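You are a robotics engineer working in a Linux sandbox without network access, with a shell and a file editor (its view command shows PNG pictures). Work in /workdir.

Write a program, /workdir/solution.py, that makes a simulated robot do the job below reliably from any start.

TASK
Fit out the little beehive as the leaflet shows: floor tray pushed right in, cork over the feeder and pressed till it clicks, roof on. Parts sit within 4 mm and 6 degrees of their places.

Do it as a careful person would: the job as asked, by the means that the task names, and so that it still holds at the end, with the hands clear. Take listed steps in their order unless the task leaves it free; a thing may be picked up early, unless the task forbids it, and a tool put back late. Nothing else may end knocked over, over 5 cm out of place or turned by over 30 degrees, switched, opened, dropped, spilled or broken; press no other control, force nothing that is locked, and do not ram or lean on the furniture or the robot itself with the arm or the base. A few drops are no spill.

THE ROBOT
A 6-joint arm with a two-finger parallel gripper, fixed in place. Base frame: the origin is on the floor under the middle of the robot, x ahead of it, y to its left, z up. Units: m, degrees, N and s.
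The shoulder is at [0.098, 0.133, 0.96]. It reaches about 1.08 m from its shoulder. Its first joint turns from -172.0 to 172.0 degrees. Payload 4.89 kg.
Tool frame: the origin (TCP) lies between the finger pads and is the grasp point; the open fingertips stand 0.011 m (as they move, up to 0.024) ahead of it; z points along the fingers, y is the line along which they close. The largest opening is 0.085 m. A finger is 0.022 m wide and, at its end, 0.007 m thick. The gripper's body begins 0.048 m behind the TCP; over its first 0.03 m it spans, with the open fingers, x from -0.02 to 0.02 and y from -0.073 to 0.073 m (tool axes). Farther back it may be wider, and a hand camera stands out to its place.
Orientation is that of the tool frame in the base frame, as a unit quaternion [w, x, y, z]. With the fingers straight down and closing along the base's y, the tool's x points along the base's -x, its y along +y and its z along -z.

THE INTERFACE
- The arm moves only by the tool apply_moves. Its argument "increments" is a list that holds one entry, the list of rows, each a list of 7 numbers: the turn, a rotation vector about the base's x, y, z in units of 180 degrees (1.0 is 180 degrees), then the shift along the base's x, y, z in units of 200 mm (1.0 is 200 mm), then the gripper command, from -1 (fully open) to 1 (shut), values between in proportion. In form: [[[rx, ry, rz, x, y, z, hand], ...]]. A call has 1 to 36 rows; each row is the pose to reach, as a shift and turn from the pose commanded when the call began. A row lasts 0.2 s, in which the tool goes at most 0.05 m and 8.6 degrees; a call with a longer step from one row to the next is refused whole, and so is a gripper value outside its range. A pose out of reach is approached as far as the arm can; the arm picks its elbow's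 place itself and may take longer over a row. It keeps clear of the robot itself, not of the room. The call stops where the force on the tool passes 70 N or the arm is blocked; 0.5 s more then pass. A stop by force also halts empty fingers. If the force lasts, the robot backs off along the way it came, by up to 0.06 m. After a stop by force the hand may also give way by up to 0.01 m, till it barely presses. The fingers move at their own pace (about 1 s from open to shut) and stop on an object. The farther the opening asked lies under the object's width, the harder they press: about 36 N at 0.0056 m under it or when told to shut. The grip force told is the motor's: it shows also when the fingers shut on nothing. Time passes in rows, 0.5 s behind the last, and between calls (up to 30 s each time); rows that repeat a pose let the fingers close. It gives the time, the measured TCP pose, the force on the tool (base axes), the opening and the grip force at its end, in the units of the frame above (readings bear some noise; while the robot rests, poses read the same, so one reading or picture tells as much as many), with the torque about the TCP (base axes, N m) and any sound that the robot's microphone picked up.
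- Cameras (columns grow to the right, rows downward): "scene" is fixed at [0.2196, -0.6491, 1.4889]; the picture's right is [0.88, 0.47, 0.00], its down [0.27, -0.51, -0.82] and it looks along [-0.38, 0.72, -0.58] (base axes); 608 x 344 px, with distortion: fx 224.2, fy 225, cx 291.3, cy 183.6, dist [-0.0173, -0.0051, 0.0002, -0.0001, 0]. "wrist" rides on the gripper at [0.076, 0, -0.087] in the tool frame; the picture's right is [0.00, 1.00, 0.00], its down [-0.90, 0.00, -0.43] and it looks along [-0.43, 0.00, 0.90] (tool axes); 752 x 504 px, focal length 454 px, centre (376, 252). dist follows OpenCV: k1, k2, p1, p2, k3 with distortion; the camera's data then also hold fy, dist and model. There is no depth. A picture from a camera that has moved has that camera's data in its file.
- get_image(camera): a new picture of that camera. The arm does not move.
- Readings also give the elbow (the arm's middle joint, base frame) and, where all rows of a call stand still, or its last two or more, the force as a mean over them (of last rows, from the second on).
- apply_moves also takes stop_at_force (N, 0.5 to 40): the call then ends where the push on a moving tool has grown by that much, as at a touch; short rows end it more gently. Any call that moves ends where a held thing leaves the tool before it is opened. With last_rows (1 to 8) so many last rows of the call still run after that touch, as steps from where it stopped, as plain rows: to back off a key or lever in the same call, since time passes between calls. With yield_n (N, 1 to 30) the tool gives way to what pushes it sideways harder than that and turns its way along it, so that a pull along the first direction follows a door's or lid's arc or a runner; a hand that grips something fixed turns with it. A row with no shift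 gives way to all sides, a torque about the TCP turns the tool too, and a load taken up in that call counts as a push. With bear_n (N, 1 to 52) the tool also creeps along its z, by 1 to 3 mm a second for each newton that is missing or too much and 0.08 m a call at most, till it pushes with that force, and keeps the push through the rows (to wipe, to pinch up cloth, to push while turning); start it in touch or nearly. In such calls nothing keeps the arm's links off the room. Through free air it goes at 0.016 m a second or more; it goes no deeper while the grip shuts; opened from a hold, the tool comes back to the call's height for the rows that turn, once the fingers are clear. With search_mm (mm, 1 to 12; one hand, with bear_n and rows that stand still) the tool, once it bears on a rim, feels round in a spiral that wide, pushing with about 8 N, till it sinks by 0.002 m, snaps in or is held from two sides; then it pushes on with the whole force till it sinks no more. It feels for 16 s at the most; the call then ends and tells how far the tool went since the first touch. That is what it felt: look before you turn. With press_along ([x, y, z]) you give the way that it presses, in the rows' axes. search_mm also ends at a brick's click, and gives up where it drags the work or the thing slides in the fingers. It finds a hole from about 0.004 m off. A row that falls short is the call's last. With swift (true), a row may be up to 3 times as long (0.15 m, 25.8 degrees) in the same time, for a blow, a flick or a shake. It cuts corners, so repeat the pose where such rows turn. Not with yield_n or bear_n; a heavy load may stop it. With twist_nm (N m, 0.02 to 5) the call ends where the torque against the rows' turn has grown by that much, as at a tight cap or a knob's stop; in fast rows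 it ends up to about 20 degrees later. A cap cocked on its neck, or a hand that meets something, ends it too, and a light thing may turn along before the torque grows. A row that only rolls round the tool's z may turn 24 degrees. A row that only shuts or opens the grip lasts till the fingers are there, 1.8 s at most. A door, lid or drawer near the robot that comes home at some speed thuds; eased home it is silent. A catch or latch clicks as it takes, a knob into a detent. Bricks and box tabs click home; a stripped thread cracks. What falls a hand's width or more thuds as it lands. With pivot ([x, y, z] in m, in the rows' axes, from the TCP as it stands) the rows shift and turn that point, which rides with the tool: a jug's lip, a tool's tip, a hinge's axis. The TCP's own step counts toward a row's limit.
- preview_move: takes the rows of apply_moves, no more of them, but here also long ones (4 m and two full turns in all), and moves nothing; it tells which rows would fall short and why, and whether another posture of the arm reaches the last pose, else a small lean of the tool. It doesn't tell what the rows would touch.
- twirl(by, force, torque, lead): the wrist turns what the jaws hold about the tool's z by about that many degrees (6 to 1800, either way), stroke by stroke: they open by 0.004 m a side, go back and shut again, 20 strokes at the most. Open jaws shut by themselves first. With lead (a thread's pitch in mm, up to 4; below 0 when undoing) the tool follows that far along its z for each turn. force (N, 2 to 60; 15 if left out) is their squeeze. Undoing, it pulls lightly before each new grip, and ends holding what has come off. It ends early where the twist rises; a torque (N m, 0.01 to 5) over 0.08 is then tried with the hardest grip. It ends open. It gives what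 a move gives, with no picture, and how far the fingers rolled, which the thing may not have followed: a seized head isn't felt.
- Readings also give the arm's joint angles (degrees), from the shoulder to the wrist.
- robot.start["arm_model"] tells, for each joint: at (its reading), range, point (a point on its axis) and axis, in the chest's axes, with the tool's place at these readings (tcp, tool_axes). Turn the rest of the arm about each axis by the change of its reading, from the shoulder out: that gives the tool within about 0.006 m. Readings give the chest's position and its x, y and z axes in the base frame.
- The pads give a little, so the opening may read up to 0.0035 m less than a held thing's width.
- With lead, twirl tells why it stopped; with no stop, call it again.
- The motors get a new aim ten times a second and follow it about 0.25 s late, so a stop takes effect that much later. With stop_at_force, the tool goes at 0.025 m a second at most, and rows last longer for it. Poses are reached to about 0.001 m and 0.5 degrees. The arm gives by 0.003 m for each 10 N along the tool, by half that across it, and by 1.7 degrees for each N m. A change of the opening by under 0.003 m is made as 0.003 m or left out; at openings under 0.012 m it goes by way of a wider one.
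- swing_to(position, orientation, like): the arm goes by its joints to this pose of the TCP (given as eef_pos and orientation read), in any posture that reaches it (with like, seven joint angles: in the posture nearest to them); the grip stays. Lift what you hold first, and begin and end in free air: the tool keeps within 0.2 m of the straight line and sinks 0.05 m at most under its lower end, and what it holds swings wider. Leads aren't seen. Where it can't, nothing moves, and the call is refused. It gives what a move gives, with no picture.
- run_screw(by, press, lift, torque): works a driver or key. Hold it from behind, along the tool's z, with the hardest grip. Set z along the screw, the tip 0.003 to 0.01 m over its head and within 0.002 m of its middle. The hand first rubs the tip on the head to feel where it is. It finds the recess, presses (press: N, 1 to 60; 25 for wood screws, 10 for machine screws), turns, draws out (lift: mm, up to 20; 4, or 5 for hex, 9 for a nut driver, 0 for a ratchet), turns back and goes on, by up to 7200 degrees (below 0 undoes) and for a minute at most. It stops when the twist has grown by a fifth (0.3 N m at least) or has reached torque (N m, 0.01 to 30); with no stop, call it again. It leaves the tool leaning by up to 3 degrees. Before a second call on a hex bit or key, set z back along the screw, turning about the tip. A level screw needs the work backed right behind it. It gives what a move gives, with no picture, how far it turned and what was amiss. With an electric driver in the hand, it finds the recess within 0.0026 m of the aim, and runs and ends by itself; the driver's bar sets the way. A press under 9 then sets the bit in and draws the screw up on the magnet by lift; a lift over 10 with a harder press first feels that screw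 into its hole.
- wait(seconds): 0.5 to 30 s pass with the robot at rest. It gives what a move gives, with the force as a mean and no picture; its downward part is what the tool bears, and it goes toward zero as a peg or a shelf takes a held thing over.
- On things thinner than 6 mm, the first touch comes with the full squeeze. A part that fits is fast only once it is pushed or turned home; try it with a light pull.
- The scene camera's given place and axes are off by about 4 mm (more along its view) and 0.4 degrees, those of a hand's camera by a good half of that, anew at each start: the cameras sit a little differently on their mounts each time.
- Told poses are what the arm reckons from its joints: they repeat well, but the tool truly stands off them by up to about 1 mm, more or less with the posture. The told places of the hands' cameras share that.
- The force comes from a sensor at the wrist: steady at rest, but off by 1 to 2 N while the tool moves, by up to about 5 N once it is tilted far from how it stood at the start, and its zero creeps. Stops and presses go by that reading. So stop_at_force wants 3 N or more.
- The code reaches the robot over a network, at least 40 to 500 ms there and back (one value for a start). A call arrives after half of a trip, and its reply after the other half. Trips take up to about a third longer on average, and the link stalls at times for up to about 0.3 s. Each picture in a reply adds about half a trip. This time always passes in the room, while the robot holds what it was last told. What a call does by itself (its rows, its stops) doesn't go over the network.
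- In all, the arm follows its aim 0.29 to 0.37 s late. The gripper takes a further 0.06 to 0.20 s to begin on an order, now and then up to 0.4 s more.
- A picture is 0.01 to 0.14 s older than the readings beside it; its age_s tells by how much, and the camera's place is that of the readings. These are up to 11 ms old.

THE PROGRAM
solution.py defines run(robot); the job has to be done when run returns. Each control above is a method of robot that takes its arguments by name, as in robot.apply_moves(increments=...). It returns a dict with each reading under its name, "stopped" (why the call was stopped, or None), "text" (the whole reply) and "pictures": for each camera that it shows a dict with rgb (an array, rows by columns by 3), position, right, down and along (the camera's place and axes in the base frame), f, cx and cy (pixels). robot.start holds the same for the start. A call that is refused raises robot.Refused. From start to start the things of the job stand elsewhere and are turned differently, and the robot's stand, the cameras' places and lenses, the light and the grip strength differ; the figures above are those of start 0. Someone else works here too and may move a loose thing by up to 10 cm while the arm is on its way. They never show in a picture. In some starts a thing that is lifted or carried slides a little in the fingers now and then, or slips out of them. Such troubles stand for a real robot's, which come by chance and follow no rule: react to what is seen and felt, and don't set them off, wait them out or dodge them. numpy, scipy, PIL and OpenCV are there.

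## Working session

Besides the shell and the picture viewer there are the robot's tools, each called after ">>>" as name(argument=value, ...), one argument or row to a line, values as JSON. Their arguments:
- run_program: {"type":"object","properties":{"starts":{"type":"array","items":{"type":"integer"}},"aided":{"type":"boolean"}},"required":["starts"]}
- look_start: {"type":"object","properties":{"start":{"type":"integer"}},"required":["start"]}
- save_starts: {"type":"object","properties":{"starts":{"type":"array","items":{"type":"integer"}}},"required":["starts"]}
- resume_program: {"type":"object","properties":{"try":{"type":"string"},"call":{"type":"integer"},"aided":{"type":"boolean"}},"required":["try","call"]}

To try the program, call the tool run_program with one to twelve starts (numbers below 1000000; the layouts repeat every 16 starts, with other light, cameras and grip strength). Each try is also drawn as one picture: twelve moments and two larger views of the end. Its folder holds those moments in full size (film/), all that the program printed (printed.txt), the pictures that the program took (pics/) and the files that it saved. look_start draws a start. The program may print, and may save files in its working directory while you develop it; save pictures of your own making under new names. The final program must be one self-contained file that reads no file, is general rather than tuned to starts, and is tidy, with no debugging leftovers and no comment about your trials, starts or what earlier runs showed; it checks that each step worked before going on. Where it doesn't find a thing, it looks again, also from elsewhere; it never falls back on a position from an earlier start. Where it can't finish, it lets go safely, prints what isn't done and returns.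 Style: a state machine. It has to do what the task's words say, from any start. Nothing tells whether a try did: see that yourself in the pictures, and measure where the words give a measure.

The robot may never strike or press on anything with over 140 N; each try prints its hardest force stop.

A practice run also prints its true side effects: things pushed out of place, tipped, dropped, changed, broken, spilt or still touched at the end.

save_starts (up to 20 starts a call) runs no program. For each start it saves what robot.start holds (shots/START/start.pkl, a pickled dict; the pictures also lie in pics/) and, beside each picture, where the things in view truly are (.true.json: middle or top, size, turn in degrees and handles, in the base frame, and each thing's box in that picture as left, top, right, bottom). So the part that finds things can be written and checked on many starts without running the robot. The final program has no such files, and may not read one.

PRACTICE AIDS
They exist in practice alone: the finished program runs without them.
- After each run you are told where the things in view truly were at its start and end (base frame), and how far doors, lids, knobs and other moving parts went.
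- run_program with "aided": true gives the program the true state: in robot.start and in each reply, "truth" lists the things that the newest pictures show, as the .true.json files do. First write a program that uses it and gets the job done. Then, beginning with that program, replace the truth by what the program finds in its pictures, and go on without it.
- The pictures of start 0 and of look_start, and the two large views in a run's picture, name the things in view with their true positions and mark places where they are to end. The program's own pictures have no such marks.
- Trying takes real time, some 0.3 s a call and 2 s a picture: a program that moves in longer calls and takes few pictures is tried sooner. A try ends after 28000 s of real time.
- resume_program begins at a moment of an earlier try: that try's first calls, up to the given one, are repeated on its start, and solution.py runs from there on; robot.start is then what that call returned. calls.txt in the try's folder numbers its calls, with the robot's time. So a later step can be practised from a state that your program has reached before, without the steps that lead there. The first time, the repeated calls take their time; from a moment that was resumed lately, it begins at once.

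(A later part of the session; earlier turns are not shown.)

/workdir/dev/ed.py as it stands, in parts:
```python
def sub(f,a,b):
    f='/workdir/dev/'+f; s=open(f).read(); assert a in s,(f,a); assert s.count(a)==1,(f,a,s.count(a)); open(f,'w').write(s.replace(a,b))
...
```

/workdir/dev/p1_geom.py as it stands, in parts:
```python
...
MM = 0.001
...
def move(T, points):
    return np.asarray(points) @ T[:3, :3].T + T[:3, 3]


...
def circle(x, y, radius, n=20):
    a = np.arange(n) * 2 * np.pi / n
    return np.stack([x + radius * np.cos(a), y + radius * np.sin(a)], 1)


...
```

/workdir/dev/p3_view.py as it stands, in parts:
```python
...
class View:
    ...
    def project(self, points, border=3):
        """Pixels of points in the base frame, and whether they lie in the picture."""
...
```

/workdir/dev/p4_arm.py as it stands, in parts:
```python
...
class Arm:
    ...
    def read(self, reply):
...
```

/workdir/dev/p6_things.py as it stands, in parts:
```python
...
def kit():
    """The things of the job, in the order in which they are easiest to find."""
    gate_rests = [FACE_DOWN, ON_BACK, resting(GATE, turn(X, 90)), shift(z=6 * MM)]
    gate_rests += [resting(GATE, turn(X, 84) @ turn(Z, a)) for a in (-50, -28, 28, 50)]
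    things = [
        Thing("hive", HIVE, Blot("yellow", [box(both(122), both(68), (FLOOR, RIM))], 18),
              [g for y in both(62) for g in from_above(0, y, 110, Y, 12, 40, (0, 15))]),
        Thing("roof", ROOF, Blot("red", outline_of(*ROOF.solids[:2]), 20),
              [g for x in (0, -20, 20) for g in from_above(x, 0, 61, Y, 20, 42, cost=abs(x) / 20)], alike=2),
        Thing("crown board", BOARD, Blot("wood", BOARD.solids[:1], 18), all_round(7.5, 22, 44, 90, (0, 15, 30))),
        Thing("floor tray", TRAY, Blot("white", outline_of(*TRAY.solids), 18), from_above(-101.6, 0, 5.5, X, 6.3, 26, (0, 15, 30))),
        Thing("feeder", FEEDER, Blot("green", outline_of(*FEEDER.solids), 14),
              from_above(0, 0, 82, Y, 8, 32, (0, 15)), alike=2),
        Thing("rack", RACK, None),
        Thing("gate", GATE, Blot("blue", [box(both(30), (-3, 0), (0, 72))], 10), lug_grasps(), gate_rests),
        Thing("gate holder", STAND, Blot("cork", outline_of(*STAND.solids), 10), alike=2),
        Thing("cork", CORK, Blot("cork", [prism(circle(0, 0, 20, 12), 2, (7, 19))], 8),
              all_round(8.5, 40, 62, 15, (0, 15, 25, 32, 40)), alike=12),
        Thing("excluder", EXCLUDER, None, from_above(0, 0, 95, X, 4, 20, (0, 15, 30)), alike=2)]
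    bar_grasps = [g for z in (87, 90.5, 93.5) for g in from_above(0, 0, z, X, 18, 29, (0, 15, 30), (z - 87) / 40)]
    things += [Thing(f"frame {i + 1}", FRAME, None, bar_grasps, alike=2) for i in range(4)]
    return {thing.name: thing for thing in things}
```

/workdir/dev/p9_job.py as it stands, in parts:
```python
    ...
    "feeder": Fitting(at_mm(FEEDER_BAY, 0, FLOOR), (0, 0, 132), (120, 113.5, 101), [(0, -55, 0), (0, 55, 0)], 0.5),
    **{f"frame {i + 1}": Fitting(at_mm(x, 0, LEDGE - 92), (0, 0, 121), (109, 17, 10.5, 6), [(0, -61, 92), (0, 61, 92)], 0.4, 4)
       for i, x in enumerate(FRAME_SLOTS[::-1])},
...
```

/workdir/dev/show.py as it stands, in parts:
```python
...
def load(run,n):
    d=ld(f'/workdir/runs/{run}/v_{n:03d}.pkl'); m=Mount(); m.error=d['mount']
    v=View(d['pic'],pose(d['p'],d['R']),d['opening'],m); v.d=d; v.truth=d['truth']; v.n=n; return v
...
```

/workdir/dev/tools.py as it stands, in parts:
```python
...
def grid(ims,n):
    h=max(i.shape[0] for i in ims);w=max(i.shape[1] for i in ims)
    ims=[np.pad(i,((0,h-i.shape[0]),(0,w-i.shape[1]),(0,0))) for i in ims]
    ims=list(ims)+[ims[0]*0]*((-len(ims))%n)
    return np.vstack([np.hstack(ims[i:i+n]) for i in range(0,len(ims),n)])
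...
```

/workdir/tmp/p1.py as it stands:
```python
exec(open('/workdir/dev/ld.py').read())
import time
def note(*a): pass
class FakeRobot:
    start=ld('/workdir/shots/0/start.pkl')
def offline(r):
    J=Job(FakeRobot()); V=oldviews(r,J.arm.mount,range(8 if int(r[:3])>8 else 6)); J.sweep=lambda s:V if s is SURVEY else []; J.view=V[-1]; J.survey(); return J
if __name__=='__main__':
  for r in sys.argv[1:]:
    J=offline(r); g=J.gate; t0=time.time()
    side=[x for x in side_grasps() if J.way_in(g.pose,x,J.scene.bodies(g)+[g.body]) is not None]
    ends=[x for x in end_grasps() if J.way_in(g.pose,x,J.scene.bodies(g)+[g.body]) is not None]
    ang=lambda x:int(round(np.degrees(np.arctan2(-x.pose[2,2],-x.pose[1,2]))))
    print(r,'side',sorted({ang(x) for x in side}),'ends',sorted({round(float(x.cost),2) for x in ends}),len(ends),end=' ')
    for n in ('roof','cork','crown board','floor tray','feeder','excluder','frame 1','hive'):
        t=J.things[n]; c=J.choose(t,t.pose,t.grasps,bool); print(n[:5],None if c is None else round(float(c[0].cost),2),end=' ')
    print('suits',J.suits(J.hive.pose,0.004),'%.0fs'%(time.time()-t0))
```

```bash
cd /workdir; cat dev/p8_skills.py; cat dev/dbg.py dev/build.sh dev/lg.sh dev/show.py tmp/s4.py
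```

```text
# ---------------------------------------------------------------- looking, taking and setting down

class Trouble(Exception):
    """Something didn't go as it should; the step may be tried again."""


STANDOFF = 0.09
SNUG = np.array([0.5, 5, 2]) * MM
IN_HAND = np.array([5, 0.6, 5, 1, 6, 1])
SURVEY = [(b, 1.0, 0.58, 55) for b in (-14, 12, 38, 64)] + [(b, 0.6, 0.5, 74) for b in (72, 46, 20, -6)]
SECOND_SURVEY = [(b, 0.85, 0.48, 72) for b in (-28, -3, 22, 47, 72)] + [(b, 0.48, 0.45, 85) for b in (60, 25, -10)]


class Hand:
    """The robot's skills: it looks at things, takes them, carries them and lets them go."""

    def __init__(self, robot):
        self.arm = Arm(robot)
        self.scene = Scene(self.arm.kinematics)
        self.view = None
        self.held = self.hold = self.grasp = None

    @property
    def load(self):
        return None if self.held is None else (self.held.shape, self.hold)

    def in_sight(self, tool, *but):
        """The bodies that may hide others, with the one in the hand at this pose of the tool."""
        carried = [] if self.held in (None, *but) else [(self.held.shape, tool @ self.hold)]
        return self.scene.bodies(self.held, *but) + carried

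    # moving

    def go(self, way, **options):
        """Follows a way that should be free."""
        stopped = self.arm.follow(way, **options)
        self.check_hold()
        if stopped:
            raise Trouble(f"the arm was stopped: {stopped}")

    def feel(self, target, speed, force=4.0):
        """Goes slowly toward a pose; tells whether something was in the way."""
        stopped = self.arm.follow([target], speed=speed, spin=10, stop_at_force=force)
        self.check_hold()
        return bool(stopped)

    def check_hold(self):
        if self.held is not None and self.arm.opening < max(0.6 * self.grasp.width - MM, 0.8 * MM):
            thing, self.held = self.held, None
            T = self.arm.tool @ self.hold
            thing.pose, thing.lost = shift(z=TABLE) @ resting(thing.shape, T), True
            raise Trouble(f"the {thing.name} slipped out of the fingers")

    def travel(self, target):
        """Goes to a pose by a way round the things, with as much room to spare as there is."""
        bodies = self.scene.bodies(self.held)
        for margin in (0.05 if self.held is None else 0.025, 0.016, 0.007):
            way = self.scene.route(self.arm.aim, target, self.arm.opening, bodies, self.load, margin)
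            if way is not None:
                return self.go(way, speed=0.2 if self.held is None else 0.14)
        raise Trouble("there is no free way")

    def lift(self, height):
        self.go([self.scene.raised(self.arm.aim, self.arm.aim[2, 3] + height)], speed=0.05)

    # looking

    def look(self):
        self.view = self.arm.picture()
        return self.view

    def sweep(self, stations):
        """Pictures from high above the table, toward points given by their bearing and range from the robot."""
        kinematics, views = self.arm.kinematics, []
        for bearing, reach, distance, pitch in stations:
            target = viewing(move(planar(*kinematics.shoulder[:2], bearing), (reach, 0, 0)), distance, bearing, pitch)
            if self.scene.table is None:
                self.go(kinematics.links(np.linspace(*kinematics.joints([self.arm.aim, target]), 30))[-1])
            else:
                self.travel(target)
            if self.held is None:
                self.arm.open_to(WIDEST)
            views.append(self.look())
        return views

    def views_of(self, thing, distance, count=1):
        """Pictures from where much of the thing shows, the later ones from other sides."""
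        bodies, options, views = self.scene.bodies(self.held), [], []
        now, opening = self.arm.kinematics.joints(self.arm.aim)[0], WIDEST if self.held is None else self.arm.opening
        glances = (0,) if self.held is None else (0, -29, 29)
        for heading, pitch, extra, glance in itertools.product(range(0, 360, 30), (85, 65, 50, 38), (0, 0.08), glances):
            T = viewing(thing.middle, distance + extra, heading, pitch, glance)
            if self.scene.room([T], opening, bodies, self.load).min() > 0.025:
                shown = len(self.view.seen_from(T).visible(*thing.body, self.in_sight(T, thing)))
                effort = np.abs(self.arm.kinematics.joints(T)[0] - now).max() / 700 + 2 * extra + abs(pitch - 65) / 150
                options.append(((shown + 1) * (1 - effort), T))
        while options and len(views) < count:
            T = max(options, key=lambda o: o[0])[1]
            options = [o for o in options if apart(o[1], T)[1] > 70]
            self.travel(T)
            if self.held is None:
                self.arm.open_to(WIDEST)
            views.append(self.look())
        return views

    def refit(self, thing, views, start=None, sigmas=None):
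        """Follows the thing's pose in new pictures; tells whether it is still about where it was."""
        T = thing.pose if start is None else start
        if sigmas is None and abs(T[2, 3] - TABLE) < 2.5 * MM and tilt_of(T) < 2:
            T, sigmas = levelled(T), (8, 8, 0.3, 0.03, 0.03, 5)
        elif sigmas is None and tilt_of(T) < 3.5:
            T, sigmas = planar(*T[:2, 3], yaw_of(T), T[2, 3]), (4, 5, 1, 0.1, 0.7, 2)
        others = self.in_sight(self.arm.tool, thing)
        T, match, count = search(views, thing.shape, T, sigmas or (6, 6, 6, 3, 3, 3), others)
        note("refit", thing, T, match, count)
        if match < 0.55 or count < 20:
            return False
        self.scene.place(thing, T)
        return True

    def spot(self, thing, views, near):
        """Tries to make out a thing in these pictures: in its holder, where it has been or was bound, or elsewhere."""
        if thing.holder is not None:
            return (self.refit(thing.holder, views) or self.spot(thing.holder, views, near)) and self.refit(thing, views)
        if any(self.refit(thing, views, T) for T in thing.haunts):
            return True
        T = self.scene.seek(thing, views, near) if self.scene.looks(thing)[1] is not None else None
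        if T is not None:
            self.scene.place(thing, T)
        return T is not None

    def find(self, thing):
        """Looks for a thing that isn't where it was: round its last place, then all over the table."""
        near = thing.middle
        if not (self.spot(thing, self.views_of(thing, 0.38, 2), near)
                or any(self.spot(thing, self.sweep(stations), None) for stations in (SURVEY, SECOND_SURVEY))):
            raise Trouble(f"the {thing.name} isn't to be seen")
        note("found", thing, thing.pose)

    def verify(self, thing, views):
        """Makes sure of a thing's pose; tells whether these pictures were enough."""
        if self.refit(thing, views):
            return True
        self.find(thing)
        return False

    def check_load(self):
        """Measures in a new picture how the thing sits in the fingers."""
        thing, view = self.held, self.look()
        pivot = inv(self.hold) @ shift(z=0.015)
        for sigmas in (IN_HAND, 3 * IN_HAND):
            T, match, count = search([view], thing.shape, view.tool @ self.hold, sigmas, (), pivot)
            note("hold", thing, T, match, count, inv(pivot) @ inv(self.hold) @ inv(view.tool) @ T @ pivot)
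            if match > 0.5:
                self.hold = inv(view.tool) @ T
                return

    # taking and setting down

    def way_in(self, T, grasp, bodies):
        """How the open hand can come to this grasp of a thing at T: from what offset, with what room; or None."""
        at = T @ grasp.pose
        if (self.arm.kinematics.reaches([at]) and (self.scene.room([at], grasp.opening, bodies) > SNUG).all()
                and self.scene.room([at], grasp.width + 2 * MM, bodies[:-1])[0] > 0):
            along = -at[:3, 2]
            over = self.scene.raised(at, at[2, 3] + 0.07)[:3, 3] - at[:3, 3]
            for back in (STANDOFF * along, (STANDOFF * along + over) / 2, over):
                room = self.scene.room(straight(shift(*back) @ at, at), grasp.opening, bodies)
                if (room > SNUG).all() and abs(back @ at[:3, 1]) < 0.03:
                    return back, room
        return None

    def choose(self, thing, T, grasps, usable=bool):
        """The best grasp that the thing allows at the pose T and for which usable is true, and the offset to come from."""
        bodies = self.scene.bodies(thing, *self.scene.contents(thing)) + [(thing.shape, T)]
        now, options = self.arm.kinematics.joints(self.arm.aim)[0], []
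        for grasp in grasps:
            way = self.way_in(T, grasp, bodies)
            if way is not None:
                q = self.arm.kinematics.joints(T @ grasp.pose)[0]
                cramped = max(0.0, 1 - way[1][1] / 0.02) / 2 + max(0.0, 1 - q[2] / 30) / 2
                options.append((grasp.cost + cramped + np.nan_to_num(np.abs(q - now).max()) / 900, grasp, way[0]))
        return next((o[1:] for o in sorted(options, key=lambda o: o[0]) if usable(o[1])), None)

    def pick(self, thing, grasps, usable):
        """Takes the thing with a grasp for which usable is true; tells False if there is none."""
        if thing.lost:
            self.find(thing)
        for _ in range(5):
            choice, before = self.choose(thing, thing.pose, grasps, usable), thing.pose
            if choice is None:
                return False
            grasp, back = choice
            note("grasp", thing, grasp.pose, grasp.cost, back)
            self.travel(shift(*back) @ thing.pose @ grasp.pose)
            self.arm.open_to(grasp.opening)
            if self.verify(thing, [self.look()]) and np.all(np.less(apart(before, thing.pose), (5 * MM, 5))):
                self.close_on(thing, grasp, back)
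                return True
        raise Trouble(f"the {thing.name} doesn't stay where it is seen")

    def close_on(self, thing, grasp, back):
        at = thing.pose @ grasp.pose
        near = shift(*(0.032 * unit(back))) @ at
        self.go([near], speed=0.1)
        self.arm.settle(near, [(0, 0, 0.03)], 0.7 * MM, (1, 1, 1))
        _, match, count = search([self.look()], *thing.body, (1.5,) * 6, self.scene.bodies(thing), keep=0)
        note("near", match, count)
        if (match > 0.45 or count < 20) and not self.feel(at, 0.02, 6):
            self.arm.open_to(0.0)
            note("grip", thing, self.arm.opening, self.arm.reply["gripper_force"], self.arm.force)
            if max(grasp.width - 4.5 * MM, 0.8 * MM) < self.arm.opening < grasp.width + 5 * MM:
                self.held, self.grasp, self.hold = thing, grasp, inv(self.arm.tool) @ thing.pose
                thing.holder, thing.haunts = None, [thing.pose]
                return
            self.arm.open_to(grasp.opening)
        thing.lost = True
        self.go([shift(*back) @ at], speed=0.1)
        raise Trouble(f"the fingers missed the {thing.name}")

    def release(self, opening):
        """Lets go, and draws the fingers back."""
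        thing, self.held = self.held, None
        self.scene.place(thing, self.arm.tool @ self.hold)
        self.arm.open_to(opening)
        self.go([self.arm.aim @ shift(z=-0.03), self.scene.raised(self.arm.aim @ shift(z=-STANDOFF), 0)], speed=0.08)
        thing.haunts = [thing.pose]

    def can_leave(self, thing, grasp, T):
        """Whether the thing, held so, can be set down at the pose T."""
        at = T @ grasp.pose
        way = [shift(z=0.03) @ at, shift(z=MM) @ at, at @ shift(z=-0.04), at @ shift(z=-STANDOFF)]
        bodies = self.scene.bodies(thing, *self.scene.contents(thing))
        return bool((self.scene.room(way, grasp.opening, bodies) > SNUG + (0, 6 * MM, 0)).all())

    def set_down(self, T):
        """Brings what is held down on the table at the pose T."""
        self.travel(shift(z=0.012) @ T @ inv(self.hold))
        self.feel(shift(z=-4 * MM) @ T @ inv(self.hold), 0.008)

    def free_spots(self, thing, radius):
        """Poses on the table with so much room round them, the roomiest and handiest first."""
        cells = self.scene.cells(0.04)
        points = np.c_[cells, np.full(len(cells), TABLE + 0.003)]
        room = np.minimum(self.scene.gaps(points, self.scene.bodies(thing), table=False), self.scene.table.margin(points) - 0.01)
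        reach = np.linalg.norm(cells - self.arm.kinematics.shoulder[:2], axis=1)
        cost = np.abs(reach - 0.62) - 4 * np.minimum(room, radius + 0.05) + 0.1 * np.linalg.norm(points - thing.middle, axis=1)
        chosen = []
        for i in np.argsort(cost):
            if room[i] > radius and reach[i] < 0.85 and all(np.linalg.norm(cells[i] - c) > 0.07 for c in chosen):
                chosen.append(cells[i])
        return [planar(*cell, yaw) for cell in chosen[:8] for yaw in range(0, 360, 30)]

import pickle, time
np.set_printoptions(precision=3,suppress=True,linewidth=200)
_n=[0]; _A=[None]; _calls=[0]; LOUD=[True]; _log=open('log.txt','w')
def _fmt(a):
    if isinstance(a,Thing): return a.name
    if isinstance(a,np.ndarray) and a.shape==(4,4):
        return '[%s|%s]'%(' '.join('%.1f'%x for x in a[:3,3]*1000),' '.join('%.1f'%x for x in np.degrees(rotvec(a))))
    if isinstance(a,(float,np.floating)): return '%.4g'%a
    return str(a)
def note(*a):
    if a[0]=='refit': a=(a[0],a[1],inv(a[1].pose)@a[2])+a[3:]
    if a[0]=='hold': a=a[:2]+a[3:]
    print('#%d v%d t%.0f'%(_calls[0],_n[0]-1,_A[0].reply.get('time',0) if _A[0] else 0),*map(_fmt,a),file=_log,flush=True)
def _picture(self):
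    o=self.robot.get_image(camera="wrist"); P=o['pictures']['wrist']; _calls[0]+=1
    J=globals().get('_J')
    st=None if J is None else dict(poses={n:t.pose for n,t in J.things.items()},held=J.held and J.held.name,hold=J.hold)
    pickle.dump(dict(pic={k:v for k,v in P.items()},truth=o.get('truth'),p=self.tool[:3,3],R=self.tool[:3,:3],opening=self.opening,q=self.reply['joint angles'],mount=self.mount.error.copy(),state=st),open(f'v_{_n[0]:03d}.pkl','wb'))
    v=View(P,self.tool,self.opening,self.mount); v.n=_n[0]; v.truth=o.get('truth'); _n[0]+=1
    return v
Arm.picture=_picture
_read=Arm.read
def _rd(self,reply):
    _A[0]=self; r=_read(self,reply); _calls[0]+=1
    extra={k:v for k,v in reply.items() if k not in('time','eef_pos','orientation','force','moment','opening','gripper_force','joint angles','elbow','chest position','chest axes','stopped','text','pictures','truth','arm_model') and v is not None}
    extra={k:v for k,v in extra.items() if not k.startswith(('mean','joints allow','stopped'))}
    st=reply.get('stopped') or ''
    if extra or (st and 'changed by as much' not in st): note('   reply',st[:150],np.array(reply['force']),extra or '')
    print(_calls[0]-1,reply.get('text'),file=_txt,flush=True)
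    return r
_txt=open('replies.txt','w')
Arm.read=_rd

_init=Job.__init__
def _ji(self,robot):
    global _J
    _init(self,robot); _J=self
Job.__init__=_ji
#!/bin/bash
cd /workdir; cat dev/p[0-9]_*.py "$@" > solution.py; python3 -m py_compile solution.py && wc -l solution.py
#!/bin/bash
# lg.sh RUNPATTERN FROM [TO] : log excerpt
for R in /workdir/runs/$1*; do echo "== $(basename $R)"; sed -n "/${2:-STATE}/,${3:+/$3/}${3:+p}$([ -z "$3" ] && echo '$p')" $R/log.txt | grep -v "settle\|refit hive\|near 0.[5-9]\|grasp " | cut -c1-150; done
# show.py RUN n n n ... : program's pictures with the believed poses drawn in
exec(open('/workdir/dev/ld.py').read())
def load(run,n):
    d=ld(f'/workdir/runs/{run}/v_{n:03d}.pkl'); m=Mount(); m.error=d['mount']
    v=View(d['pic'],pose(d['p'],d['R']),d['opening'],m); v.d=d; v.truth=d['truth']; v.n=n; return v
KIT=kit()
def believed(v,st=None):
    st=st or v.d['state']; out={n:(KIT[n].shape,T) for n,T in st['poses'].items() if T is not None and n in KIT}
    if st['held']: out[st['held']]=(KIT[st['held']].shape,v.tool@st['hold'])
    return out
if __name__=='__main__':
    run=sys.argv[1]; ims=[]; plain='-p' in sys.argv; ns=[int(a) for a in sys.argv[2:] if a!='-p']
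    for n in ns:
        v=load(run,n); B=list(believed(v).values())
        im=v.rgb.copy() if plain else draw(v,B,1,others=B); cv2.putText(im,str(n),(5,22),0,0.8,(255,255,255),2); ims.append(im)
    g=grid(ims,2 if len(ims) in(2,4) else min(3,len(ims)))
    if g.shape[1]>1510: g=cv2.resize(g,None,fx=1510/g.shape[1],fy=1510/g.shape[1],interpolation=cv2.INTER_AREA)
    sv(g)
import sys
sys.argv=['x']
exec(open('/workdir/tmp/p1.py').read().split("if __name__")[0])
J=offline('011_start1'); H=J.hive.pose
for n,f in FITTINGS.items():
    t=J.things[n]
    for g in [g for g in t.grasps if g.cost<0.2][::2]+[g for g in t.grasps if 0.2<g.cost<0.6][:0]:
        st=f.stations(f.seat)
        way = [T @ g.pose for a, b in zip(st, st[1:]) for T in straight(H @ a, H @ b, 0.02)]
        seated=J.scene.contents(J.hive)
        print(n, J.fits(t,g,st,H), (J.scene.room(way,g.loosened,[(HIVE,H)]+[s.body for s in seated])*1000).round(1), (J.scene.room([t.pose@g.pose],g.opening,J.scene.bodies())*1000).round(1))
    t.holder,t.seat=J.hive,f.seat; J.scene.place(J.hive,H)
```

```bash
cd /workdir; export OMP_NUM_THREADS=1; python3 - <<'E'
exec(open('/workdir/dev/ed.py').read())
sub('p6_things.py','(87, 90.5, 93.5)','(87, 90.5, 94)')
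E
cat dev/ed.py; python3 tmp/s4.py; dev/build.sh dev/dbg.py
```

```text
def sub(f,a,b):
    f='/workdir/dev/'+f; s=open(f).read(); assert a in s,(f,a); assert s.count(a)==1,(f,a,s.count(a)); open(f,'w').write(s.replace(a,b))
def between(f,a,b,new):
    f='/workdir/dev/'+f; s=open(f).read(); i=s.index(a); j=s.index(b,i) if b else len(s); open(f,'w').write(s[:i]+new+s[j:])
gate True [   7.5   21.  1000. ] [-1000. -1000. -1000.]
gate True [   8.1   25.2 1000. ] [-1000. -1000. -1000.]
gate True [   8.7   29.3 1000. ] [-1000. -1000. -1000.]
gate True [   9.3   33.2 1000. ] [-1000. -1000. -1000.]
excluder True [  37.    23.9 1000. ] [   8.    20.1 1000. ]
feeder True [  17.1   10.1 1000. ] [  12.    14.9 1000. ]
frame 1 False [  -1.1   27.2 1000. ] [   3.7   19.3 1000. ]
frame 1 True [   0.9   30.7 1000. ] [   3.7   19.3 1000. ]
frame 1 True [   4.4   34.2 1000. ] [   5.2   19.4 1000. ]
frame 2 True [   1.9   27.2 1000. ] [   3.7   23.6 1000. ]
frame 2 True [   1.9   30.7 1000. ] [   3.7   26.1 1000. ]
frame 2 True [   4.4   34.2 1000. ] [   5.2   29.6 1000. ]
frame 3 True [   2.    25.2 1000. ] [   3.7   23.6 1000. ]
frame 3 True [   2.    27.7 1000. ] [   3.7   27.1 1000. ]
frame 3 True [   4.4   31.2 1000. ] [   5.2   30.6 1000. ]
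frame 4 False [  -4.    18.2 1000. ] [   5.5   23.6 1000. ]
frame 4 False [  -2.1   21.7 1000. ] [   5.5   27.1 1000. ]
frame 4 False [   0.5   25.2 1000. ] [   5.5   30.6 1000. ]
crown board True [  10.6   43.  1000. ] [   3.5   14.9 1000. ]
crown board True [  10.6   37.8 1000. ] [   3.5   23.7 1000. ]
cork True [   3.1   28.5 1000. ] [-1000. -1000. -1000.]
cork True [   3.1   27.3 1000. ] [-1000. -1000. -1000.]
cork True [   3.1   28.8 1000. ] [-1000. -1000. -1000.]
cork True [   3.1   33.3 1000. ] [-1000. -1000. -1000.]
cork True [   3.1   39.3 1000. ] [-1000. -1000. -1000.]
cork True [   3.1   39.3 1000. ] [-1000. -1000. -1000.]
cork True [   3.1   39.3 1000. ] [-1000. -1000. -1000.]
cork True [   3.1   39.3 1000. ] [-1000. -1000. -1000.]
cork True [   3.1   39.3 1000. ] [-1000. -1000. -1000.]
cork True [   3.1   33.3 1000. ] [-1000. -1000. -1000.]
cork True [   3.1   28.8 1000. ] [-1000. -1000. -1000.]
cork True [   3.1   27.3 1000. ] [-1000. -1000. -1000.]
roof True [  20.1   56.3 1000. ] [-1000. -1000. -1000.]
1741 solution.py
```

```bash
cd /workdir; export OMP_NUM_THREADS=1; python3 - <<'E'
exec(open('/workdir/dev/ed.py').read())
sub('p9_job.py','(0, 61, 92)], 0.4, 4)','(0, 61, 92)], 0.4, 4.5)')
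E
python3 tmp/s4.py | grep frame; dev/build.sh dev/dbg.py
```

```text
frame 1 False [  -1.1   27.7 1000. ] [   3.7   19.3 1000. ]
frame 1 True [   1.4   31.2 1000. ] [   3.7   19.3 1000. ]
frame 1 True [   4.8   34.7 1000. ] [   5.2   19.4 1000. ]
frame 2 True [   1.9   27.7 1000. ] [   3.7   23.6 1000. ]
frame 2 True [   1.9   31.2 1000. ] [   3.7   26.1 1000. ]
frame 2 True [   4.9   34.7 1000. ] [   5.2   29.6 1000. ]
frame 3 True [   2.    25.7 1000. ] [   3.7   23.6 1000. ]
frame 3 True [   2.    28.2 1000. ] [   3.7   27.1 1000. ]
frame 3 True [   4.9   31.7 1000. ] [   5.2   30.6 1000. ]
frame 4 False [  -4.    18.7 1000. ] [   5.5   23.6 1000. ]
frame 4 False [  -1.6   22.2 1000. ] [   5.5   27.1 1000. ]
frame 4 True [   0.7   25.7 1000. ] [   5.5   30.6 1000. ]
1741 solution.py
```

>>> run_program(
  starts=[1],
  aided=true,
)

```text
start 1: the program ran to its end; ended at 1849 s after 907 calls; force stops 0; side effects: nuc roof is still touched; picture: runs/018_start1/film.png
truly, at the start (base frame, m): hive body middle [0.69, 0.246, 0.813], turned -42.0 degrees; floor tray middle [0.418, 0.422, 0.754], turned -82.0 degrees; entrance gate middle [0.957, -0.17, 0.745], turned 42.0 degrees; queen excluder middle [0.874, -0.048, 0.803], turned -43.0 degrees; feeder middle [0.292, 0.615, 0.792], turned 101.0 degrees; comb frame middle [0.75, 0.067, 0.798], turned -43.0 degrees; comb frame middle [0.78, 0.039, 0.798], turned -43.0 degrees; comb frame middle [0.811, 0.01, 0.798], turned -43.0 degrees; comb frame middle [0.842, -0.018, 0.798], turned -43.0 degrees; crown board middle [0.587, 0.533, 0.751], turned -45.0 degrees; hive roof middle [0.972, 0.12, 0.778], turned -44.0 degrees; cork middle [1.065, -0.104, 0.75], turned 36.0 degrees
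truly, at the end (base frame, m): hive body middle [0.69, 0.245, 0.813], turned -42.0 degrees; entrance gate middle [0.605, 0.232, 0.802], turned -42.0 degrees; crown board middle [0.7, 0.256, 0.89], turned -43.0 degrees; hive roof middle [0.701, 0.256, 0.964], turned -42.0 degrees; cork middle [0.76, 0.202, 0.889], turned 0.0 degrees; frame holder middle [0.812, 0.009, 0.754], turned -43.0 degrees; leaflet middle [0.847, 0.584, 0.873], turned -52.0 degrees
While trying to put the excluder in: the excluder doesn't go in.
While trying to put the roof on: the roof doesn't go in.
While trying to put the roof on: the roof doesn't go in.
While trying to put the roof on: the roof doesn't go in.
While trying to put the roof on: the roof doesn't go in.
While trying to put the roof on: the roof doesn't go in.
While trying to put the roof on: the roof doesn't go in.
Not done: put the roof on; check the hive
```

```bash
cd /workdir; dev/lg.sh 018 "STATE put the excluder" "STATE put the feeder"; dev/lg.sh 018 "STATE put the frame 4" | head -70
```

```text
== 018_start1
#79 v24 t221 STATE put the excluder in
#82 v25 t227 refit excluder [2.2 -0.2 -0.2|-0.4 -0.1 -0.1] 0.9546 140
#86 v26 t235 grip excluder 0.0045 23.1 [-1.52  0.57  0.46]
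#88 v27 t237 hold excluder 0.8913 70 [0.4 0.3 -1.3|-1.0 1.3 0.0]
#90 v28 t242 hold excluder 0.8849 70 [0.3 -0.1 -0.4|-0.0 0.2 0.0]
#97 v28 t256 lowered excluder [0.2 -0.1 112.7|0.3 -0.1 -0.3]
#99 v29 t258 hold excluder 0.8877 70 [0.0 0.2 0.1|0.1 -0.1 -0.0]
#104 v29 t268 lowered excluder [0.0 0.4 112.9|-0.0 -0.1 -0.1]
#106 v30 t270 hold excluder 0.8294 77 [-0.4 0.3 4.0|-0.0 1.6 -0.0]
#108 v30 t276 lowered excluder [0.5 0.7 107.7|0.2 0.1 -0.1]
#110 v31 t278 hold excluder 0.8434 73 [0.2 -0.5 -1.3|-0.1 -0.4 0.0]
#114 v31 t287 lowered excluder [-0.5 0.0 109.1|0.1 -0.1 0.1]
#116 v32 t288 hold excluder 0.9182 66 [-0.7 0.4 -1.0|0.1 -2.7 0.0]
#118 v32 t297 lowered excluder [-0.2 0.1 63.5|0.2 0.1 -0.0]
#120 v33 t300 hold excluder 0.8536 78 [1.7 -0.1 -1.3|-0.2 3.3 0.1]
#134 v33 t325 lowered excluder [-0.7 -0.5 114.1|-0.2 0.1 0.1]
#135 v33 t326 TROUBLE the excluder doesn't go in
#136 v33 t328 STATE put the excluder in
#138 v34 t330 hold excluder 0.851 67 [-1.6 0.0 0.7|0.3 -2.6 -0.1]
#151 v34 t360 lowered excluder [-0.6 -0.0 0.8|-0.0 0.2 -0.2]
#154 v35 t364 refit excluder [0.3 -0.3 0.3|0.0 -0.0 -0.1] 0.8965 136
#154 v35 t364 sits excluder True [0.3 -0.3 0.3|0.0 -0.0 -0.1]
#154 v35 t364 STATE put the feeder in
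== 018_start1
#233 v55 t537 STATE put the frame 4 in
#236 v56 t543 refit frame 4 [0.4 -0.4 0.4|-0.3 -0.1 -0.1] 0.9623 100
#240 v57 t551 grip frame 4 0.018 25.9 [-0.51 -0.62  0.83]
#242 v58 t553 hold frame 4 0.9028 78 [0.2 -0.6 0.2|0.1 0.1 -0.0]
#244 v59 t559 hold frame 4 0.9086 76 [-0.1 -0.0 -0.3|0.1 0.0 -0.0]
#249 v59 t575 lowered frame 4 [0.3 0.5 4.8|0.2 -0.2 0.1]
#252 v60 t579 refit frame 4 [-0.1 -1.1 1.3|0.1 -0.0 0.1] 0.9388 88
#252 v60 t579 sits frame 4 True [-0.1 -1.1 1.3|0.1 -0.0 0.1]
#252 v60 t579 STATE put the crown board in
#255 v61 t585 refit crown board [-0.1 0.2 -0.0|-0.0 -0.0 0.0] 0.7977 274
#259 v62 t594 grip crown board 0.0219 26.1 [-0.56 -0.67  1.48]
#261 v63 t596 hold crown board 0.8655 179 [0.0 0.1 -0.4|0.0 -0.3 -0.0]
#263 v64 t601 hold crown board 0.8828 178 [0.4 0.3 0.5|0.0 0.1 -0.1]
#273 v64 t620 lowered crown board [-0.3 -0.3 -1.0|-0.0 0.0 -0.1]
#278 v65 t629 refit crown board [-0.1 0.1 -1.1|-0.0 -0.0 -0.1] 0.9203 244
#278 v65 t629 sits crown board True [-0.1 0.1 -1.1|-0.0 -0.0 -0.1]
#278 v65 t629 STATE put the cork in
#281 v66 t636 refit cork [-1.2 -0.1 0.6|-0.0 -0.1 -0.1] 0.8825 54
#285 v67 t643 grip cork 0.0399 26 [-1.56 -0.93  0.77]
#287 v68 t645 hold cork 0.7714 35 [-0.2 0.0 0.1|-0.3 -1.0 0.1]
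#291 v70 t659 hold cork 0.7729 36 [0.3 0.1 0.0|-0.2 0.0 0.1]
#293 v70 t664 lowered cork [-0.3 -0.2 1.2|0.2 -0.4 -0.1]
#296 v71 t668 refit cork [0.6 0.0 0.3|0.1 0.0 0.0] 0.9424 54
#296 v71 t668 sits cork True [0.6 0.0 0.3|0.1 0.0 0.0]
#296 v71 t668 STATE press the cork till it clicks
#301 v72 t682    reply stopped in row 26: the force on the tool changed by as much as was asked; the commanded pose now lies on the row's line, as far
#301 v72 t682 press 22 [0.3 -0.3 -0.4|0.1 -0.1 -0.3] [-1.  -0.9  4.8]
#307 v74 t695 STATE put the roof on
#310 v75 t701 refit roof [0.0 0.5 -0.3|-0.0 -0.0 0.1] 0.8228 188
#314 v76 t709 grip roof 0.0201 26.1 [-1.21 -1.73  1.95]
#316 v77 t711 hold roof 0.8861 102 [0.0 -1.0 0.7|-0.1 -0.0 -0.2]
#320 v79 t721 hold roof 0.8767 104 [0.0 -0.0 -0.2|0.1 -0.0 0.0]
#322 v79 t726 lowered roof [0.5 0.1 8.4|0.1 0.1 -0.1]
#327 v81 t737 hold roof 0.8721 103 [-0.1 0.1 0.2|-0.1 0.1 -0.1]
#330 v81 t744 lowered roof [-0.4 -0.2 8.2|0.1 0.0 -0.2]
#335 v83 t755 hold roof 0.8851 103 [-0.0 -0.1 0.1|-0.2 0.1 0.0]
#337 v83 t761 lowered roof [0.5 -0.2 7.8|-0.1 -0.0 0.0]
#342 v85 t771 hold roof 0.8777 102 [0.1 -0.3 -0.0|0.0 -0.1 -0.1]
#346 v85 t780 lowered roof [-1.0 -0.9 8.0|-0.2 0.2 0.1]
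#351 v87 t791 hold roof 0.878 103 [-0.0 0.2 -0.0|0.1 0.0 0.0]
#354 v87 t798 lowered roof [0.6 -1.2 8.1|-0.1 0.1 0.0]
#359 v89 t809 hold roof 0.8938 103 [0.0 0.1 -0.1|-0.2 0.1 -0.1]
#361 v89 t814 lowered roof [-0.6 0.8 8.3|-0.1 0.0 0.0]
#362 v89 t816 TROUBLE the roof doesn't go in
#363 v89 t818 STATE put the roof on
#367 v91 t826 hold roof 0.8716 103 [-0.0 -0.1 0.2|-0.1 -0.0 0.1]
#371 v91 t835 lowered roof [-0.3 0.2 7.9|-0.0 0.1 0.3]
#376 v93 t846 hold roof 0.8696 103 [0.1 -0.3 -0.2|-0.1 0.1 -0.1]
#382 v93 t858 lowered roof [-0.2 0.1 8.4|0.0 -0.0 0.0]
#387 v95 t869 hold roof 0.8663 102 [-0.1 0.1 0.2|-0.0 0.0 0.1]
#389 v95 t874 lowered roof [0.6 0.1 8.1|0.0 -0.1 -0.0]
#394 v97 t885 hold roof 0.836 87 [-0.1 0.1 0.2|-0.2 -0.3 0.2]
#408 v97 t910 lowered roof [-0.9 -0.5 7.9|0.0 0.0 0.2]
#413 v99 t921 hold roof 0.1067 55 [-0.5 0.3 0.7|-0.2 -4.5 0.9]
#413 v99 t921 hold roof 0.1852 60 [-0.5 0.1 0.9|-0.3 -12.8 0.6]
#427 v99 t946 lowered roof [0.8 -0.7 7.7|-0.0 -0.0 -0.2]
#432 v101 t956 hold roof 0.1018 55 [-0.3 0.0 0.6|0.1 -1.4 0.3]
#432 v101 t956 hold roof 0.1637 60 [-0.0 -0.4 1.3|-0.7 -10.8 1.5]
#446 v101 t982 lowered roof [-0.4 0.3 8.0|-0.2 -0.2 -0.1]
#447 v101 t984 TROUBLE the roof doesn't go in
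#448 v101 t985 STATE put the roof on
#452 v103 t994 hold roof 0.1116 56 [-0.3 0.1 0.4|-0.3 -2.4 0.6]
#452 v103 t994 hold roof 0.1605 60 [0.4 -0.9 1.4|-1.4 -9.2 2.0]
#466 v103 t1019 lowered roof [0.8 -0.4 7.7|-0.2 -0.2 -0.4]
#471 v105 t1030 hold roof 0.1034 55 [-0.2 0.0 0.6|0.2 -3.3 0.3]
#471 v105 t1030 hold roof 0.1954 59 [-0.3 -0.0 0.8|-0.4 -11.1 1.6]
#485 v105 t1055 lowered roof [0.4 -0.0 8.0|-0.1 0.0 0.2]
#490 v107 t1066 hold roof 0.1053 56 [-0.2 0.0 0.6|-0.0 -3.3 0.2]
#490 v107 t1066 hold roof 0.1788 60 [-0.4 -0.2 1.9|-0.6 -10.2 1.9]
```

View /workdir/runs/018_start1/film.png

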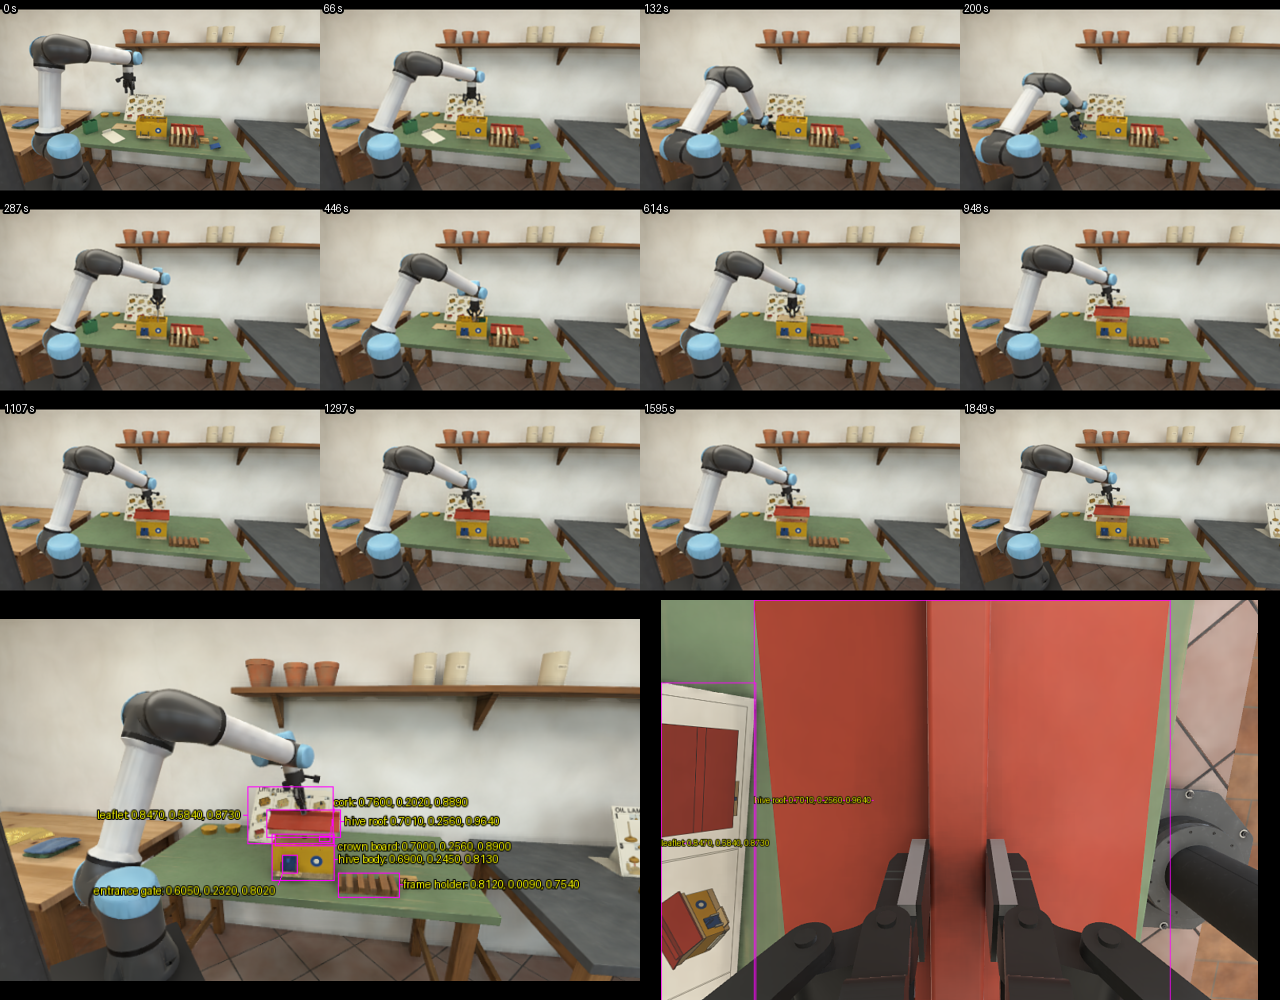

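```bash
cd /workdir; export OMP_NUM_THREADS=1; cat dev/tools.py dev/ld.py; sed -n '/STATE put the excluder/,/STATE put the feeder/p' runs/018_start1/log.txt | cut -c1-140 | head -70; python3 dev/show.py 018_start1 28 33 -p
```

```text
# development helpers (not part of the solution)
import pickle,glob,json,sys,os
from PIL import Image
def ld(f): return pickle.load(open(f,'rb'))
def grid(ims,n):
    h=max(i.shape[0] for i in ims);w=max(i.shape[1] for i in ims)
    ims=[np.pad(i,((0,h-i.shape[0]),(0,w-i.shape[1]),(0,0))) for i in ims]
    ims=list(ims)+[ims[0]*0]*((-len(ims))%n)
    return np.vstack([np.hstack(ims[i:i+n]) for i in range(0,len(ims),n)])
def sv(a,f='tmp/o.png'): Image.fromarray(np.ascontiguousarray(a)).save('/workdir/'+f)
np.set_printoptions(precision=4,suppress=True,linewidth=160)
def rect(view,T,xr,yr,res=0.25,tick=5):
    """picture rectified on the xy plane of T (mm ranges), with ticks"""
    xs=np.arange(xr[0],xr[1],res);ys=np.arange(yr[1],yr[0],-res)
    P=np.stack(np.broadcast_arrays(xs[None,:],ys[:,None],0.),-1)*MM
    uv=view.project(move(T,P.reshape(-1,3)))[0].reshape(len(ys),len(xs),2).astype(np.float32)
    im=cv2.remap(view.rgb,uv[...,0],uv[...,1],cv2.INTER_CUBIC)
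    for x in range(int(np.ceil(xr[0]/tick))*tick,int(xr[1]),tick):
        c=int(round((x-xr[0])/res)); big=x%(2*tick)==0
        for y in range(int(np.ceil(yr[0]/tick))*tick,int(yr[1]),tick):
            r=int(round((yr[1]-y)/res))
            if r<im.shape[0] and c<im.shape[1]: im[r,c]=(255,0,255)
        cv2.line(im,(c,0),(c,8 if big else 4),(255,0,255),1)
        if big: cv2.putText(im,str(x),(c-10,20),0,0.35,(255,0,255),1)
    for y in range(int(np.ceil(yr[0]/tick))*tick,int(yr[1]),tick):
        r=int(round((yr[1]-y)/res)); big=y%(2*tick)==0
        cv2.line(im,(0,r),(8 if big else 4,r),(255,0,255),1)
        if big: cv2.putText(im,str(y),(10,r+4),0,0.35,(255,0,255),1)
    return im
def draw(view,items,scale=1,crop=False,others=()):
    im=cv2.resize(view.rgb,None,fx=scale,fy=scale,interpolation=cv2.INTER_CUBIC); U=[]
    for sh,T in items:
        k=view.visible(sh,T,others)
        if not len(k): continue
        uv,n,off,ok=view.edge_hits(sh,T,k,2.5); U.append(uv)
        for p,o,g in zip(uv,off,ok):
            q=(p+0.5)*scale-0.5
            cv2.circle(im,(int(q[0]*16),int(q[1]*16)),16,(0,255,0) if g and abs(o)<0.8 else (255,0,255),-1,cv2.LINE_AA,4)
    if crop and U:
        U=np.vstack(U)*scale; a=np.maximum(U.min(0)-15,0).astype(int); b=(U.max(0)+15).astype(int); im=im[a[1]:b[1],a[0]:b[0]]
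    return im
import glob
for _f in sorted(glob.glob('/workdir/dev/p[0-9]_*.py'))+['/workdir/dev/tools.py']: exec(compile(open(_f).read(),_f,'exec'))
def oldviews(run,mount,idx=None):
    V=[]
    for i,f in enumerate(sorted(glob.glob(f'/workdir/runs/{run}/v_*.pkl'))):
        if idx is not None and i not in idx: continue
        d=ld(f); v=View(d['pic'],pose(d['p'],d['R']),d['opening'],mount); v.truth=d['truth']; v.n=i; v.d=d; V.append(v)
    return V
SH={'hive body':HIVE,'floor tray':TRAY,'entrance gate':GATE,'queen excluder':EXCLUDER,'feeder':FEEDER,'comb frame':FRAME,'crown board':BOARD,'hive roof':ROOF,'cork':CORK,'frame holder':RACK,'gate holder':STAND}
def truths(V):
    D={}
    for v in V:
        for t in v.truth or []:
            if t['name'] not in SH: continue
            sh=SH[t['name']]; c=t['centre']; T=planar(c[0],c[1],t['yaw'],c[2])
            if t['name']=='entrance gate': T=T@turn(X,t['tilt'])
            D[t['name'],tuple(c)]=(t['name'],sh,T@shift(*-sh.middle))
    return list(D.values())
#79 v24 t221 STATE put the excluder in
#79 v24 t221 grasp excluder [0.0 0.0 119.4|127.3 -127.3 0.0] 0 [-0.    -0.001  0.09 ]
#82 v25 t227 refit excluder [2.2 -0.2 -0.2|-0.4 -0.1 -0.1] 0.9546 140
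#83 v25 t230 settle 0 [0.536 0.334 0.13 ]
#84 v26 t230 near 0.8778 78
#86 v26 t235 grip excluder 0.0045 23.1 [-1.52  0.57  0.46]
#88 v27 t237 hold excluder 0.8913 70 [0.4 0.3 -1.3|-1.0 1.3 0.0]
#90 v28 t242 hold excluder 0.8849 70 [0.3 -0.1 -0.4|-0.0 0.2 0.0]
#90 v28 t242 refit hive [-0.0 0.1 -0.2|-0.0 0.0 -0.2] 0.8626 398
#96 v28 t253 settle 5 [0.085 0.397 0.315]
#97 v28 t256 lowered excluder [0.2 -0.1 112.7|0.3 -0.1 -0.3]
#99 v29 t258 hold excluder 0.8877 70 [0.0 0.2 0.1|0.1 -0.1 -0.0]
#99 v29 t258 refit hive [-0.1 0.1 0.1|0.0 0.0 0.0] 0.8719 400
#103 v29 t265 settle 3 [0.333 0.227 0.307]
#104 v29 t268 lowered excluder [0.0 0.4 112.9|-0.0 -0.1 -0.1]
#106 v30 t270 hold excluder 0.8294 77 [-0.4 0.3 4.0|-0.0 1.6 -0.0]
#106 v30 t270 refit hive [-0.1 -0.1 -0.1|-0.0 -0.0 -0.0] 0.8627 394
#107 v30 t272 settle 0 [0.017 0.04  0.208]
#108 v30 t276 lowered excluder [0.5 0.7 107.7|0.2 0.1 -0.1]
#110 v31 t278 hold excluder 0.8434 73 [0.2 -0.5 -1.3|-0.1 -0.4 0.0]
#110 v31 t278 refit hive [0.4 0.2 -0.1|-0.0 0.0 0.0] 0.8596 446
#113 v31 t283 settle 2 [0.365 0.119 0.347]
#114 v31 t287 lowered excluder [-0.5 0.0 109.1|0.1 -0.1 0.1]
#116 v32 t288 hold excluder 0.9182 66 [-0.7 0.4 -1.0|0.1 -2.7 0.0]
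#116 v32 t288 refit hive [-0.4 -0.3 0.2|0.0 0.0 0.0] 0.8594 428
#117 v32 t290 settle 0 [0.132 0.276 0.435]
#118 v32 t297 lowered excluder [-0.2 0.1 63.5|0.2 0.1 -0.0]
#120 v33 t300 hold excluder 0.8536 78 [1.7 -0.1 -1.3|-0.2 3.3 0.1]
#120 v33 t300 refit hive [0.2 0.2 0.0|0.0 -0.0 -0.0] 0.8742 393
#133 v33 t322 settle 11 [0.126 0.732 0.296]
#134 v33 t325 lowered excluder [-0.7 -0.5 114.1|-0.2 0.1 0.1]
#135 v33 t326 TROUBLE the excluder doesn't go in
#136 v33 t328 STATE put the excluder in
#138 v34 t330 hold excluder 0.851 67 [-1.6 0.0 0.7|0.3 -2.6 -0.1]
#138 v34 t330 refit hive [0.1 -0.0 -0.0|-0.0 0.0 -0.0] 0.8666 424
#149 v34 t348 settle 10 [0.284 0.399 0.356]
#151 v34 t360 lowered excluder [-0.6 -0.0 0.8|-0.0 0.2 -0.2]
#154 v35 t364 refit hive [-0.1 -0.1 -0.2|0.0 0.0 0.0] 0.8401 363
#154 v35 t364 refit excluder [0.3 -0.3 0.3|0.0 -0.0 -0.1] 0.8965 136
#154 v35 t364 sits excluder True [0.3 -0.3 0.3|0.0 -0.0 -0.1]
#154 v35 t364 STATE put the feeder in
```

View /workdir/tmp/o.png

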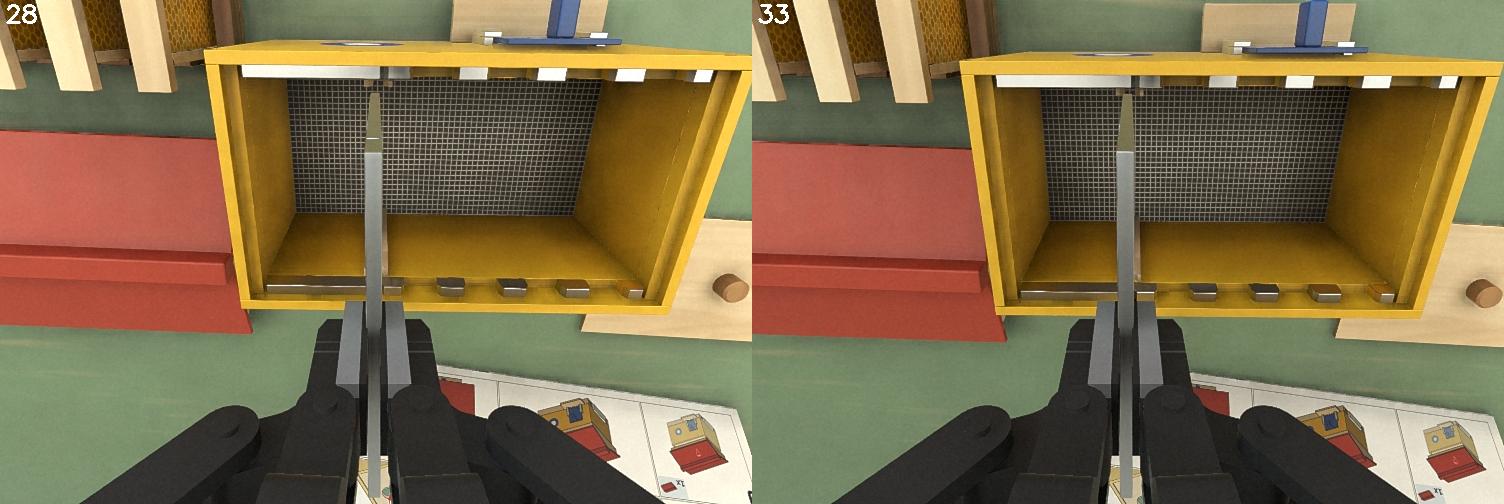

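```bash
cd /workdir; export OMP_NUM_THREADS=1; cat > tmp/e1.py <<'E'
import sys
sys.argv=['x']
exec(open('/workdir/dev/show.py').read().split("if __name__")[0])
ims=[]
for n in range(27,35):
    v=load('018_start1',n); st=load('018_start1',n+1).d['state']
    if not st['held']: st=v.d['state']
    T=v.tool@st['hold']
    a=v.rgb[70:170,350:400]; a=cv2.resize(a,None,fx=3.7,fy=7,interpolation=cv2.INTER_CUBIC)
    for z in (0,111):
      for y in (55.5,-55.5):
        uv=v.project(move(T,np.array([(-2,y,z),(2,y,z)])*MM))[0]
        for p in uv:
            q=(p+0.5-(350,70))*(3.7,7)-0.5
            cv2.circle(a,(int(q[0]),int(q[1])),2,(255,0,255),-1)
    ims.append(a)
sv(grid(ims,8))
E
python3 tmp/e1.py
```

```text
(no output)
```

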